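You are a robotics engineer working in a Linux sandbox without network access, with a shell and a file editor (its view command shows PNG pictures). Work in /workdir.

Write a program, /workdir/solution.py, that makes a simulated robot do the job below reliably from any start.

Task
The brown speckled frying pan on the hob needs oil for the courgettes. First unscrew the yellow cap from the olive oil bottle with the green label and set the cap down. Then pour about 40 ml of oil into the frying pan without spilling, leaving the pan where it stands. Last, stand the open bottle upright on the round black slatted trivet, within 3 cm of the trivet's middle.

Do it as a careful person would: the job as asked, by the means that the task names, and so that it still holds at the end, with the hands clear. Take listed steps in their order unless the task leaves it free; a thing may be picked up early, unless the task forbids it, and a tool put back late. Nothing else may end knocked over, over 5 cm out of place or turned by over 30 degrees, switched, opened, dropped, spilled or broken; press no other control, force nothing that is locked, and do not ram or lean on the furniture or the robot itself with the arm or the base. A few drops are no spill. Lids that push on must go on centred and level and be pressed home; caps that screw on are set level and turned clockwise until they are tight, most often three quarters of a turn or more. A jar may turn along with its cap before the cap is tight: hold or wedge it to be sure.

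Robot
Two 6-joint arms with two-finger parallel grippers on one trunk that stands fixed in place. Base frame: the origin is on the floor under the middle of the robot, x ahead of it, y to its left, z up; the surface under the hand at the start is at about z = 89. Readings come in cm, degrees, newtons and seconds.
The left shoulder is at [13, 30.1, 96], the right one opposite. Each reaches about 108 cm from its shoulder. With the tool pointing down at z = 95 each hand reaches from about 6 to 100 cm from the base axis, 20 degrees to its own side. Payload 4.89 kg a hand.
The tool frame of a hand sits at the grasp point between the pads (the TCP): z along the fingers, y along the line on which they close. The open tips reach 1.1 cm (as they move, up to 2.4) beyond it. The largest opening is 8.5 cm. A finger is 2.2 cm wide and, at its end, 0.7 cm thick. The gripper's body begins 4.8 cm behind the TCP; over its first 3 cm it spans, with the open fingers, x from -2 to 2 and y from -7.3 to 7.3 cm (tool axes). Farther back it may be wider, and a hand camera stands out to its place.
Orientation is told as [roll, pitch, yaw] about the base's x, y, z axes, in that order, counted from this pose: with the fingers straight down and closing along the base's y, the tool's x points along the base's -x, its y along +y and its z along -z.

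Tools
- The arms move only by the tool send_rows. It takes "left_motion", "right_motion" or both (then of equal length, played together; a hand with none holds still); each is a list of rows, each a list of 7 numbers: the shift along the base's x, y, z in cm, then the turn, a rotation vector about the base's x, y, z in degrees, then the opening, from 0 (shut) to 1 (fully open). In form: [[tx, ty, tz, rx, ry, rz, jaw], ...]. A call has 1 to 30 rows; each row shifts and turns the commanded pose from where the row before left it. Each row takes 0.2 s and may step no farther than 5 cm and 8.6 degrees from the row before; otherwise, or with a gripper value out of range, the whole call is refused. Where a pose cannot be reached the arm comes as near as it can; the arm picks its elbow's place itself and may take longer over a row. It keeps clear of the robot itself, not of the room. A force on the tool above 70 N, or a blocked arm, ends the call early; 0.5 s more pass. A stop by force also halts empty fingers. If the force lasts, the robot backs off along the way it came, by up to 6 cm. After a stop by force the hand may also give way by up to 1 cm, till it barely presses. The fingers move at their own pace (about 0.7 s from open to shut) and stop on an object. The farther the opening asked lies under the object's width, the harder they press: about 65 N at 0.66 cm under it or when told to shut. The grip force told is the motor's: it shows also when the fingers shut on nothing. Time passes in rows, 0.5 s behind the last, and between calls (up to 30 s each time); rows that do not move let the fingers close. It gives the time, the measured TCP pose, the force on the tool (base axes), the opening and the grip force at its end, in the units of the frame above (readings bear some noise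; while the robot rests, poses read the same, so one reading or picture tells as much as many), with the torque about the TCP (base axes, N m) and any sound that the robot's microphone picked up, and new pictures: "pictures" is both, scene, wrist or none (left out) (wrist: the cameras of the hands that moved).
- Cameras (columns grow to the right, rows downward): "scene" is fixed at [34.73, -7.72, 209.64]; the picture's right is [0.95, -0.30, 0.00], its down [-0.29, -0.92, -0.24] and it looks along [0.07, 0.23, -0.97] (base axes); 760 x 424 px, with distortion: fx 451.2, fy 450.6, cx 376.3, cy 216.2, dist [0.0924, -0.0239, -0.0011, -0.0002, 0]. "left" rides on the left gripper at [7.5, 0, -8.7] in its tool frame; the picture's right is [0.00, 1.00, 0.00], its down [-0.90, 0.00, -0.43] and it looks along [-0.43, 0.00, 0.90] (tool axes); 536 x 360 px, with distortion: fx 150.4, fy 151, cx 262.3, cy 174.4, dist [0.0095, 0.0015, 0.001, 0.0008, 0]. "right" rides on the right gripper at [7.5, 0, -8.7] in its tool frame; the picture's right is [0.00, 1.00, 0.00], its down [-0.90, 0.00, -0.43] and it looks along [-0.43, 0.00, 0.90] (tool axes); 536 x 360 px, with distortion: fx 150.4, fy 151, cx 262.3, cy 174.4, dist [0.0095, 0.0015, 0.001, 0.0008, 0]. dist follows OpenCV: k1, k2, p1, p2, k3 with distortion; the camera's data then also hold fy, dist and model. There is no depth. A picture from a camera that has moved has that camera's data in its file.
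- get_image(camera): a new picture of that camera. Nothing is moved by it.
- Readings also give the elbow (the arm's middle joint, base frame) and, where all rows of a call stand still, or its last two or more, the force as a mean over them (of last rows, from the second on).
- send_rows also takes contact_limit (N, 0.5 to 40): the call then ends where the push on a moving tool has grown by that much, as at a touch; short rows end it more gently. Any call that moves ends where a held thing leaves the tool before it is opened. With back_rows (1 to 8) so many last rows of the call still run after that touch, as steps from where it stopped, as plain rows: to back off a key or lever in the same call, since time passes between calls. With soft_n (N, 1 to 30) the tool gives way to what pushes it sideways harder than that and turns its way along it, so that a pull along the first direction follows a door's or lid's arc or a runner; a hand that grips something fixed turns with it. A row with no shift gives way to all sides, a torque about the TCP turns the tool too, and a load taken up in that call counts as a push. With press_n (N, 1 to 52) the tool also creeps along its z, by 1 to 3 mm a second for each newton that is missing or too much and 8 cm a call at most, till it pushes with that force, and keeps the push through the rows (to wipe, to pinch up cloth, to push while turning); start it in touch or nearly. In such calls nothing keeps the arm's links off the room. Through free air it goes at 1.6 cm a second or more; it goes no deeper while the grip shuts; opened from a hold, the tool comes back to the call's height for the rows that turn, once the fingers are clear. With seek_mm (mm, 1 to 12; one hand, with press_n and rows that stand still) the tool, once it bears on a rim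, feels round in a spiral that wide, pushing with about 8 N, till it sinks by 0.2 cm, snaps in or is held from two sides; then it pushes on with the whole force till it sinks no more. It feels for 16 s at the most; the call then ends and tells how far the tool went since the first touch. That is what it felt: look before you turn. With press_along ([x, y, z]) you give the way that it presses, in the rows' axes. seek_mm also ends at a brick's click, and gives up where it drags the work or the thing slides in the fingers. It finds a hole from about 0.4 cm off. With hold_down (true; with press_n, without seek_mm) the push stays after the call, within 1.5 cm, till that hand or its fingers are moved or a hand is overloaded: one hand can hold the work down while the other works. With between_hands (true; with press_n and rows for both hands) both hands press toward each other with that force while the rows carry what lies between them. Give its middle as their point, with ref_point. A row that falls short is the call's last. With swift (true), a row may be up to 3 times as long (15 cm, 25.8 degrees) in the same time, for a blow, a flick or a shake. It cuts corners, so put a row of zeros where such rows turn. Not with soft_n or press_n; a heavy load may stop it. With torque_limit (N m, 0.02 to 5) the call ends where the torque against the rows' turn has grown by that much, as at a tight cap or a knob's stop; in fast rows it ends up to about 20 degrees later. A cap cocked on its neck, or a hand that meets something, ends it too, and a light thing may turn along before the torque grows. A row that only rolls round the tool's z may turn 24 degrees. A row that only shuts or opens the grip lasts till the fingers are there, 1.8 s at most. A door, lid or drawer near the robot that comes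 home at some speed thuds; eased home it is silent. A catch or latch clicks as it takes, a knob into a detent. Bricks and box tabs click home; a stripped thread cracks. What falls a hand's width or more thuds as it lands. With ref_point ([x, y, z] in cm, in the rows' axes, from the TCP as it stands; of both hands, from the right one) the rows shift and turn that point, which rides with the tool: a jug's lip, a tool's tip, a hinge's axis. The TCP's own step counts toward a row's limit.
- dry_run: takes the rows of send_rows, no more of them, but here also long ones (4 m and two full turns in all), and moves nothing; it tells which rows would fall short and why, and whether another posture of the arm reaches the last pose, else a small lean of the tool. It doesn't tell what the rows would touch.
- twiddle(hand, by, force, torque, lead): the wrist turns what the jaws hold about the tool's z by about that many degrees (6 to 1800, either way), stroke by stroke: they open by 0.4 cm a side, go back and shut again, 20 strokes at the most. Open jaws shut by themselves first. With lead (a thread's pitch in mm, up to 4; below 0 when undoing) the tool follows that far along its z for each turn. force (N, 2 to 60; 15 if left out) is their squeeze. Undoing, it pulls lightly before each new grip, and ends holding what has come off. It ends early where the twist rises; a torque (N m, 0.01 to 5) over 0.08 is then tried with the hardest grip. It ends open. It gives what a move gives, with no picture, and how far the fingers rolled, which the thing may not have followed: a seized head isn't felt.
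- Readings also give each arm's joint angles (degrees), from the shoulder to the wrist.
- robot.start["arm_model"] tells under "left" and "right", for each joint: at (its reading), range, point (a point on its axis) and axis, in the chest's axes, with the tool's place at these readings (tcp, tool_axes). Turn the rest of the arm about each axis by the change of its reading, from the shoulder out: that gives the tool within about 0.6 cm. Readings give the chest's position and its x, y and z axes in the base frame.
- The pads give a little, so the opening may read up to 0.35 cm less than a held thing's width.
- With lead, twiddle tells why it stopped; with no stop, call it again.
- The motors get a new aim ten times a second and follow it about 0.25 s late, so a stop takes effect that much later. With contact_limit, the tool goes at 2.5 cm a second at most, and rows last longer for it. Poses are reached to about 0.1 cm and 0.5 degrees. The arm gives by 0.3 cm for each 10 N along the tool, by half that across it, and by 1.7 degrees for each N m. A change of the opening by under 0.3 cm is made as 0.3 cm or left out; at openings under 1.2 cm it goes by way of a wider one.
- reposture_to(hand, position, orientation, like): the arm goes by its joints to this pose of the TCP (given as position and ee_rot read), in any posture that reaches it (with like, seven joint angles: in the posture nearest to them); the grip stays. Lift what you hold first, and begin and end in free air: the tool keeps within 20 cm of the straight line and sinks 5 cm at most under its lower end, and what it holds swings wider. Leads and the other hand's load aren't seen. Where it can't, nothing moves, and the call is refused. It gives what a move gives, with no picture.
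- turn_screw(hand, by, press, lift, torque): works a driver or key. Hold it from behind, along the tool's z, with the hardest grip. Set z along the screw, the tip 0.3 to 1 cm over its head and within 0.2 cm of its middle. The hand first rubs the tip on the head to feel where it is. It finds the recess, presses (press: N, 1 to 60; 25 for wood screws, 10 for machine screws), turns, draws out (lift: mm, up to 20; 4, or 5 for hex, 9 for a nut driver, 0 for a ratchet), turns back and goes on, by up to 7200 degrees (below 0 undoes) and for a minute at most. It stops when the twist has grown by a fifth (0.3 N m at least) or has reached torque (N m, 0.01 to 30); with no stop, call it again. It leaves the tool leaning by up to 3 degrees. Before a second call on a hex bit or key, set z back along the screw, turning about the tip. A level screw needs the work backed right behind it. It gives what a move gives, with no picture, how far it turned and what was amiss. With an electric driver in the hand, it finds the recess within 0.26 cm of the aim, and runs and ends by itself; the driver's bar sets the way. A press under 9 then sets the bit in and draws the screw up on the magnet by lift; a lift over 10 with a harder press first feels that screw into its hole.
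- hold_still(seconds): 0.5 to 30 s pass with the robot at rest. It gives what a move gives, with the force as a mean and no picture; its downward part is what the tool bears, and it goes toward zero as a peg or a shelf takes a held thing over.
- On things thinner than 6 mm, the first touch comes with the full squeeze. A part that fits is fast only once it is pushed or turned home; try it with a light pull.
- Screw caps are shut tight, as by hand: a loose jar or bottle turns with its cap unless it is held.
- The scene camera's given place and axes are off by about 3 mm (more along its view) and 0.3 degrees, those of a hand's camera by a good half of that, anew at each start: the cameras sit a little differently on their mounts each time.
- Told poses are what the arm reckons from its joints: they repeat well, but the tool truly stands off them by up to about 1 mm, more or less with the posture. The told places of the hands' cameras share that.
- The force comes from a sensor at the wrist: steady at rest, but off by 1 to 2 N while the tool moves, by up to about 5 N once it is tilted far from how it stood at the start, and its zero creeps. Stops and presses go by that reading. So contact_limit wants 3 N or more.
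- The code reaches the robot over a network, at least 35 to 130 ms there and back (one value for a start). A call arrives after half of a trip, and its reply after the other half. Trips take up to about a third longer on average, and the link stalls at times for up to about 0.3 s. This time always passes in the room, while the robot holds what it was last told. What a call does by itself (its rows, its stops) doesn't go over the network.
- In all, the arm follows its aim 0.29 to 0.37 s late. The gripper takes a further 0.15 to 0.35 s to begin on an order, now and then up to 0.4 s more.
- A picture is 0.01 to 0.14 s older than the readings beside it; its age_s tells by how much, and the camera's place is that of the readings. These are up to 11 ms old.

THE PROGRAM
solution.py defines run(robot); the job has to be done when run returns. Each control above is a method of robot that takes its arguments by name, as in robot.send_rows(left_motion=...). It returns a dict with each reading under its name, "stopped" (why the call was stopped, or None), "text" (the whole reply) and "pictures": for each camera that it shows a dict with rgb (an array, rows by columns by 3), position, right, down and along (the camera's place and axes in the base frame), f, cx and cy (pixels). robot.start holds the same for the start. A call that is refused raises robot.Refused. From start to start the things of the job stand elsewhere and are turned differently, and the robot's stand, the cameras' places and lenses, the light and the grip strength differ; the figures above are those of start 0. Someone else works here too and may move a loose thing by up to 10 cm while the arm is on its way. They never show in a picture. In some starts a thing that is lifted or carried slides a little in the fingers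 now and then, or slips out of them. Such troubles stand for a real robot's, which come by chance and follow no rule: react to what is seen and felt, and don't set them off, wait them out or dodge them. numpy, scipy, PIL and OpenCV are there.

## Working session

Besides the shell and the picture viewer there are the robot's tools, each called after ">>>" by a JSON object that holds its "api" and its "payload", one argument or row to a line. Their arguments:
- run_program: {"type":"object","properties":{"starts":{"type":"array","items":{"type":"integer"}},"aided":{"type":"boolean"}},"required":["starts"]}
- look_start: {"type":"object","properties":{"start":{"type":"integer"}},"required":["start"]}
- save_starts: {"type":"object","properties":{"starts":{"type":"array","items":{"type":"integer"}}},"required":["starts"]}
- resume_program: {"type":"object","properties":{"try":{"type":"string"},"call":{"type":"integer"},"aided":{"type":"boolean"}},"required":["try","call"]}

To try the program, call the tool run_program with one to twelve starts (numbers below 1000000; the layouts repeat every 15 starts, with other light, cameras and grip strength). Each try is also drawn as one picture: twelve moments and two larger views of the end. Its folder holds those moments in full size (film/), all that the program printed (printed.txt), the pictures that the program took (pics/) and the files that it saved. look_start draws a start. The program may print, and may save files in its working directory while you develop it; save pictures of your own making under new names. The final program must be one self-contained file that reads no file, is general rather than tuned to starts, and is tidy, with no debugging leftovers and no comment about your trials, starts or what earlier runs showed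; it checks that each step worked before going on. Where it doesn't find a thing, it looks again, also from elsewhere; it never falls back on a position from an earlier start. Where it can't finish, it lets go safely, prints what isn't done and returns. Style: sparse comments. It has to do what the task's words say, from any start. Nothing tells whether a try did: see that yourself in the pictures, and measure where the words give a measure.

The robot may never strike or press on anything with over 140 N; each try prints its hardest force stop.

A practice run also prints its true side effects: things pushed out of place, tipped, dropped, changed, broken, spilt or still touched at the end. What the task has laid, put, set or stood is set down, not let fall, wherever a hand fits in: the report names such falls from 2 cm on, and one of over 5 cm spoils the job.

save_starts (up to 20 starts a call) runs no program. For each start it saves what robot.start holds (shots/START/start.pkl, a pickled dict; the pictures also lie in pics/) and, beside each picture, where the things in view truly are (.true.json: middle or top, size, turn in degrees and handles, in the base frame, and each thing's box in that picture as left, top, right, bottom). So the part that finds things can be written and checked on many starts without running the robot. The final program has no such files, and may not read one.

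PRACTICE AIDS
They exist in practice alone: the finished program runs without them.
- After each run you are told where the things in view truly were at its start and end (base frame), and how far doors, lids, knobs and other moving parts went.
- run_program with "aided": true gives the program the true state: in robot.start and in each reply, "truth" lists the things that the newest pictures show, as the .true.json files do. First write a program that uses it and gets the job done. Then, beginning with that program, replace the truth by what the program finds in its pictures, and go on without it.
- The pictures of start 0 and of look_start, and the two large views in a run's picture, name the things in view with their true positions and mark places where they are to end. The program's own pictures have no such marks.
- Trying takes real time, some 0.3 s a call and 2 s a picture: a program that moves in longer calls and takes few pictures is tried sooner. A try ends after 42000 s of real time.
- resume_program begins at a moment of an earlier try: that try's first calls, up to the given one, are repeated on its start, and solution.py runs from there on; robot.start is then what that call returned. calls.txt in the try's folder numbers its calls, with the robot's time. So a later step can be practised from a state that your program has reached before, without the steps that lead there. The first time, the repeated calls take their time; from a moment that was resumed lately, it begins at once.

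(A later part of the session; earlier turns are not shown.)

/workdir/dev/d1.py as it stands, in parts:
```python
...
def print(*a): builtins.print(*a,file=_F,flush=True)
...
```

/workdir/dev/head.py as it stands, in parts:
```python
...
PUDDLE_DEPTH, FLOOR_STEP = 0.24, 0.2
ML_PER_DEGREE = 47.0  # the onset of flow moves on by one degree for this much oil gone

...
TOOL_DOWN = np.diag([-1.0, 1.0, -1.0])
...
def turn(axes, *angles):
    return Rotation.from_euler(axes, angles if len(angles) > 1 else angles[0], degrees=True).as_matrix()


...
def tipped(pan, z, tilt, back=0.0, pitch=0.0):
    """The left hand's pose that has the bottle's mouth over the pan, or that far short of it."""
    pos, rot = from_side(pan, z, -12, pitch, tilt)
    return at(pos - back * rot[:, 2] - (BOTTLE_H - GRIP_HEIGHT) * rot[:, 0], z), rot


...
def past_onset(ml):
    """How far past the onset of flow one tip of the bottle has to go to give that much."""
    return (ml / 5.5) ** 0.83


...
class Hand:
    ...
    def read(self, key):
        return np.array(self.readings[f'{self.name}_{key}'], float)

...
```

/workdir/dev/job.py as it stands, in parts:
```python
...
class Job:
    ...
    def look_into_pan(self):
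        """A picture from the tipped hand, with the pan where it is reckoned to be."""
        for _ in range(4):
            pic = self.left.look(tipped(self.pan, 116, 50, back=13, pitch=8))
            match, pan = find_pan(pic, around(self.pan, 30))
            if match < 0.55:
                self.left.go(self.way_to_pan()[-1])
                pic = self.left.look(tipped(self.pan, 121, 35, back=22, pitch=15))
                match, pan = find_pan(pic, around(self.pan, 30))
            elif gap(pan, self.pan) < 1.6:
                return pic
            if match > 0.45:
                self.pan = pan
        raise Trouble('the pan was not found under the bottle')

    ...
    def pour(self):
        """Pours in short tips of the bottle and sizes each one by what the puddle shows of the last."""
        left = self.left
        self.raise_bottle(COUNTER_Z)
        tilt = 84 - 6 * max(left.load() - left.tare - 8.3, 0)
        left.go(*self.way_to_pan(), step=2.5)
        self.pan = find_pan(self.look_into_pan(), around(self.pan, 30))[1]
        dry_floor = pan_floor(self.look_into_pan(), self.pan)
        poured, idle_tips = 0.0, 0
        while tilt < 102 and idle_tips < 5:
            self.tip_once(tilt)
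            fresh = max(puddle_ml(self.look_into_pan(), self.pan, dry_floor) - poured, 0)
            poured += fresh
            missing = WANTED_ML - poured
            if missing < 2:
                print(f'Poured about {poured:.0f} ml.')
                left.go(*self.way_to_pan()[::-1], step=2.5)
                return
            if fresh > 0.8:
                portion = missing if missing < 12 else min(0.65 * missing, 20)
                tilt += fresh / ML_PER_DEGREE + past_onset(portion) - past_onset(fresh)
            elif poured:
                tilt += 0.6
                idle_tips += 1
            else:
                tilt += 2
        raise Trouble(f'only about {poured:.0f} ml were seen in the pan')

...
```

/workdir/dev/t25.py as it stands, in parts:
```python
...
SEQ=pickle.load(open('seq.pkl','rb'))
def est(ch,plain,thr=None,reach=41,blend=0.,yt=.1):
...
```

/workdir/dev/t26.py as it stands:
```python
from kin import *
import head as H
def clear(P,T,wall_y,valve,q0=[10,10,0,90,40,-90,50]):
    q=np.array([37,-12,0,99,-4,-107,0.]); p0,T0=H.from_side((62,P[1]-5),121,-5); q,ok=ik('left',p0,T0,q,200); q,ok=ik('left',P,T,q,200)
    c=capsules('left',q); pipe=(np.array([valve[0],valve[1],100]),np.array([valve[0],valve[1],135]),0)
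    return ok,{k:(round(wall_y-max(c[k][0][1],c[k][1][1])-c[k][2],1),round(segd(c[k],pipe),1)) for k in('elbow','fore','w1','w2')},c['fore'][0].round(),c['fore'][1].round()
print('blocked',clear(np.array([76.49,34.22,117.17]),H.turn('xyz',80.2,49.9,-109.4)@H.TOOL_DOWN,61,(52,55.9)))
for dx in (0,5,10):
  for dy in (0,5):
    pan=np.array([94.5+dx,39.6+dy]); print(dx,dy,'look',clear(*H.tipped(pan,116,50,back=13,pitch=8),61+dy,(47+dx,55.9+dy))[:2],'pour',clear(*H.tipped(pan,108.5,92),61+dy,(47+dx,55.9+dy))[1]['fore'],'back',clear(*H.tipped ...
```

```bash
cd /workdir/dev; cat > t27.py <<'E'
from t25 import *
V=[[est(c,pl) for c in C] for _,_,C,pl in SEQ]
def errs(G,p,M,w,show=False):
    E=[]
    for (n,T,_,_),v in zip(SEQ,V):
        before=0; O=[];W=[]
        for t,m in zip(T,v):
            fresh=max(m-before,0)
            if O and before<33:
                o=np.average(O,weights=W) if w else O[-1]; pred=G*max(t-o-before/M,0)**p; E.append(fresh-pred)
                if show: print(f'{n[1:3]}_{n[-2:]} {before:.0f}+{pred:.0f}/{fresh:.0f}',end='; ')
            if fresh>.8: O.append(t-(fresh/G)**(1/p)-before/M); W.append(fresh**w)
            before+=fresh
    return np.array(E)
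for w in (0,.5,1):
    for p in (1.2,1.5,2,2.5):
        f=least_squares(lambda x:errs(x[0],p,45,w),[3]); e=errs(f.x[0],p,45,w); print(w,p,f.x.round(2),'rms',e.std().round(2),'mean',e.mean().round(2),'max',abs(e).max().round(1))
print(errs(5.5,1.2,47,0).std())
f=least_squares(lambda x:errs(x[0],2,45,1),[3]); errs(f.x[0],2,45,1,True)
E
python3 t27.py; cat >> t26.py <<'E'
print()
for off,z,tilt,back,pitch in (([0,-8],121,45,15,8),([0,-10],122,45,16,10),([0,-6],120,50,13,8)):
    print(off,[clear(*H.tipped(np.array([94.5+dx,39.6+dy])+off,z,tilt,back=back,pitch=pitch),61+dy,(47+dx,55.9+dy))[1]['w1'] for dx in (0,10) for dy in (0,5)],H.tipped(np.array([94.5,39.6])+off,z,tilt,back=back,pitch=pitch)[0].round())
E
python3 t26.py | sed 's/np.float64//g' | tail -3
```

```text
0 1.2 [6.32] rms 3.53 mean -0.03 max 6.5
0 1.5 [3.89] rms 3.59 mean 0.13 max 6.0
0 2 [1.54] rms 3.74 mean 0.27 max 5.8
0 2.5 [0.54] rms 3.87 mean 0.36 max 6.2
0.5 1.2 [6.33] rms 3.27 mean -0.56 max 6.5
0.5 1.5 [3.91] rms 3.33 mean -0.41 max 6.0
0.5 2 [1.55] rms 3.47 mean -0.25 max 5.9
0.5 2.5 [0.55] rms 3.61 mean -0.15 max 6.3
1 1.2 [6.35] rms 3.31 mean -0.6 max 6.5
1 1.5 [3.91] rms 3.36 mean -0.44 max 5.9
1 2 [1.55] rms 3.49 mean -0.29 max 5.8
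1 2.5 [0.54] rms 3.63 mean -0.19 max 6.3
3.75451610785446
21_40 6+19/14; 21_40 20+17/17; 21_41 4+19/20; 21_41 25+14/17; 21_42 9+20/15; 21_42 24+14/14; 21_43 2+14/18; 21_43 20+16/14; 21_44 4+19/13; 21_44 18+17/21; 21_48 5+19/22; 21_48 27+19/19; 23_40 8+23/20; 23_40 28+7/6; 23_41 7+23/26; 23_42 11+21/15; 23_42 26+10/11; 23_43 22+9/4; 23_43 26+15/13; 23_44 4+22/27; 23_44 31+6/9; [0, -8] [((14.2), (10.8)), ((14.1), (10.1)), ((14.2), (10.8)), ((14.1), (10.2))] [ 76.  23. 121.]
[0, -10] [((16.1), (12.4)), ((15.9), (11.7)), ((16.0), (12.3)), ((15.9), (11.7))] [ 75.  22. 122.]
[0, -6] [((13.6), (11.2)), ((13.5), (10.4)), ((13.6), (11.2)), ((13.5), (10.5))] [ 78.  24. 120.]
```

```bash
cd /workdir/dev; cat > t28.py <<'E'
from t25 import *
V=[[est(c,pl) for c in C] for _,_,C,pl in SEQ]; nom=tipped((0,0),116,50,pitch=8)[1]; DD=[];D2=[]
for n,T,_,_ in SEQ:
    d=[];last=None; d2=[]; lines=open(f'/workdir/runs/{n}/notes.txt').read().split('\n')
    def err(l):
        r=turn('xyz',*eval(re.findall(r'\[[^\]]*\]',l)[1]))@TOOL_DOWN; return -Rotation.from_matrix(nom.T@r).as_rotvec(degrees=True)[2]
    for i,l in enumerate(lines):
        if 'left send_rows' in l: last=l
        if l.startswith('TIP'): d.append(err(last)); d2.append(err(lines[i+1]))
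    DD.append(d); D2.append(d2); print(n,np.round(d,2),np.round(d2,2))
def errs(x,k,k2=0):
    G=x[0];p=1.2;M=45;E=[]
    for (n,T,_,_),v,d,d2 in zip(SEQ,V,DD,D2):
        before=0;o=None
        for t,m,e,e2 in zip(T,v,d,d2):
            t=t+k*e+k2*e2; fresh=max(m-before,0)
            if o and before<33: E.append(fresh-G*max(t-o-before/M,0)**p)
            if fresh>.8: o=t-(fresh/G)**(1/p)-before/M
            before+=fresh
    return np.array(E)
for k,k2 in ((-1.5,0),(-1,0),(-.5,0),(0,0),(.5,0),(1,0),(0,.5),(0,-.5)):
    f=least_squares(errs,[5],args=(k,k2)); print(k,k2,f.x.round(2),f.fun.std().round(2))
E
python3 t28.py
```

```text
021_start40 [ 0.38  0.07 -0.2   0.06 -0.34  0.08  0.08  0.15] [ 0.07 -0.21  0.27 -0.   -0.01 -0.02 -0.11 -0.21]
021_start41 [ 0.03 -0.   -0.13  0.07  0.06 -0.18  0.25] [ 0.11  0.    0.08 -0.07 -0.2   0.25 -0.08]
021_start42 [ 0.07  0.11 -0.14  0.07  0.03  0.13  0.24  0.18] [ 0.11 -0.14  0.2  -0.2   0.14 -0.23 -0.21 -0.42]
021_start43 [ 0.32  0.03 -0.04 -0.1  -0.04  0.11  0.22] [-0.24  0.08  0.07 -0.04 -0.   -0.08 -0.34]
021_start44 [ 0.17 -0.14  0.17 -0.11  0.17  0.11 -0.06] [-0.01  0.15 -0.21  0.17 -0.38 -0.04  0.3 ]
021_start48 [ 0.32 -0.42  0.14  0.21  0.01 -0.14  0.21] [ 0.31  0.14 -0.34  0.01  0.07 -0.31  0.06]
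023_start40 [ 0.22 -0.35 -0.08 -0.07  0.14  0.11  0.01  0.22  0.31] [-0.01  0.36 -0.17 -0.11  0.01  0.1  -0.34 -0.27 -0.13]
023_start41 [-0.   -0.02 -0.04 -0.18 -0.   -0.07  0.15  0.17] [-0.02  0.17 -0.    0.17 -0.07  0.06 -0.41  0.01]
023_start42 [ 0.25 -0.02  0.03  0.17  0.03  0.27  0.2  -0.13] [ 0.11 -0.16 -0.16 -0.3  -0.06 -0.27  0.01  0.04]
023_start43 [-0.01  0.08 -0.28  0.14  0.04 -0.24  0.17] [-0.   -0.    0.34 -0.55  0.25  0.21 -0.03]
023_start44 [ 0.24  0.11 -0.06  0.21  0.04 -0.11] [ 0.01 -0.06 -0.27  0.04 -0.16  0.18]
-1.5 0 [6.35] 3.85
-1 0 [6.44] 3.51
-0.5 0 [6.43] 3.38
0 0 [6.32] 3.53
0.5 0 [6.11] 3.9
1 0 [5.81] 4.43
0 0.5 [6.49] 3.35
0 -0.5 [6.01] 4.06
```

```bash
cd /workdir/dev; python3 - <<'E'
h=open('head.py').read()
h=h.replace("(ml / 5.5) ** 0.83","(ml / 6.3) ** 0.83").replace("ML_PER_DEGREE = 47.0","ML_PER_DEGREE = 45.0")
open('head.py','w').write(h)
j=open('job.py').read()
j=j.replace("if missing < 2:","if missing < 4:").replace("portion = missing if missing < 12 else min(0.65 * missing, 20)","portion = missing if missing < 19 else min(missing - 12, 20)")
j=j.replace("tipped(self.pan, 121, 35, back=22, pitch=15)","tipped(self.pan - [0, 8], 121, 45, back=15, pitch=8)")
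open('job.py','w').write(j)
E
cat head.py job.py > ../solution.py; cd ..; awk 'length>120' solution.py; python3 - <<'E'
import ast,re
src=open('/workdir/solution.py').read(); t=ast.parse(src)
names=[n.name for n in ast.walk(t) if isinstance(n,(ast.FunctionDef,ast.ClassDef))]+[n.id for s in t.body if isinstance(s,ast.Assign) for x in s.targets for n in ast.walk(x) if isinstance(n,ast.Name)]
print('used once:',[n for n in names if len(re.findall(r'\b'+n+r'\b',src))<2], 'lines',src.count('\n'))
import solution
E
grep -n "open(\|truth\|dbg\|print(" solution.py; sed -n '/def look_into_pan/,/def see_trivet/p' solution.py; cp solution.py dev/final_a.py
```

```text
used once: ['run'] lines 735
595:                    print('The cap slipped from the fingers and could not be picked up again.')
665:                print(f'Poured about {poured:.0f} ml.')
705:                    print(f'The bottle stands about {off:.1f} cm from the middle of the trivet.')
731:        print(f'Stopped: {trouble}. Not done: {"; ".join(job.undone)}.')
735:            print(f'Could not let go: {refusal}')
    def look_into_pan(self):
        """A picture from the tipped hand, with the pan where it is reckoned to be."""
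        for _ in range(4):
            pic = self.left.look(tipped(self.pan, 116, 50, back=13, pitch=8))
            match, pan = find_pan(pic, around(self.pan, 30))
            if match < 0.55:
                self.left.go(self.way_to_pan()[-1])
                pic = self.left.look(tipped(self.pan - [0, 8], 121, 45, back=15, pitch=8))
                match, pan = find_pan(pic, around(self.pan, 30))
            elif gap(pan, self.pan) < 1.6:
                return pic
            if match > 0.45:
                self.pan = pan
        raise Trouble('the pan was not found under the bottle')

    def tip_once(self, tilt):
        short, full = tipped(self.pan, 108.5, tilt - 9), tipped(self.pan, 108.5, tilt)
        self.left.go(short, *[full] * 9, short, tipped(self.pan, 116, 50, back=13, pitch=8), step=2.5)

    def pour(self):
        """Pours in short tips of the bottle and sizes each one by what the puddle shows of the last."""
        left = self.left
        self.raise_bottle(COUNTER_Z)
        tilt = 84 - 6 * max(left.load() - left.tare - 8.3, 0)
        left.go(*self.way_to_pan(), step=2.5)
        self.pan = find_pan(self.look_into_pan(), around(self.pan, 30))[1]
        dry_floor = pan_floor(self.look_into_pan(), self.pan)
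        poured, idle_tips = 0.0, 0
        while tilt < 102 and idle_tips < 5:
            self.tip_once(tilt)
            fresh = max(puddle_ml(self.look_into_pan(), self.pan, dry_floor) - poured, 0)
            poured += fresh
            missing = WANTED_ML - poured
            if missing < 4:
                print(f'Poured about {poured:.0f} ml.')
                left.go(*self.way_to_pan()[::-1], step=2.5)
                return
            if fresh > 0.8:
                portion = missing if missing < 19 else min(missing - 12, 20)
                tilt += fresh / ML_PER_DEGREE + past_onset(portion) - past_onset(fresh)
            elif poured:
                tilt += 0.6
                idle_tips += 1
            else:
                tilt += 2
        raise Trouble(f'only about {poured:.0f} ml were seen in the pan')

    def see_trivet(self):
```

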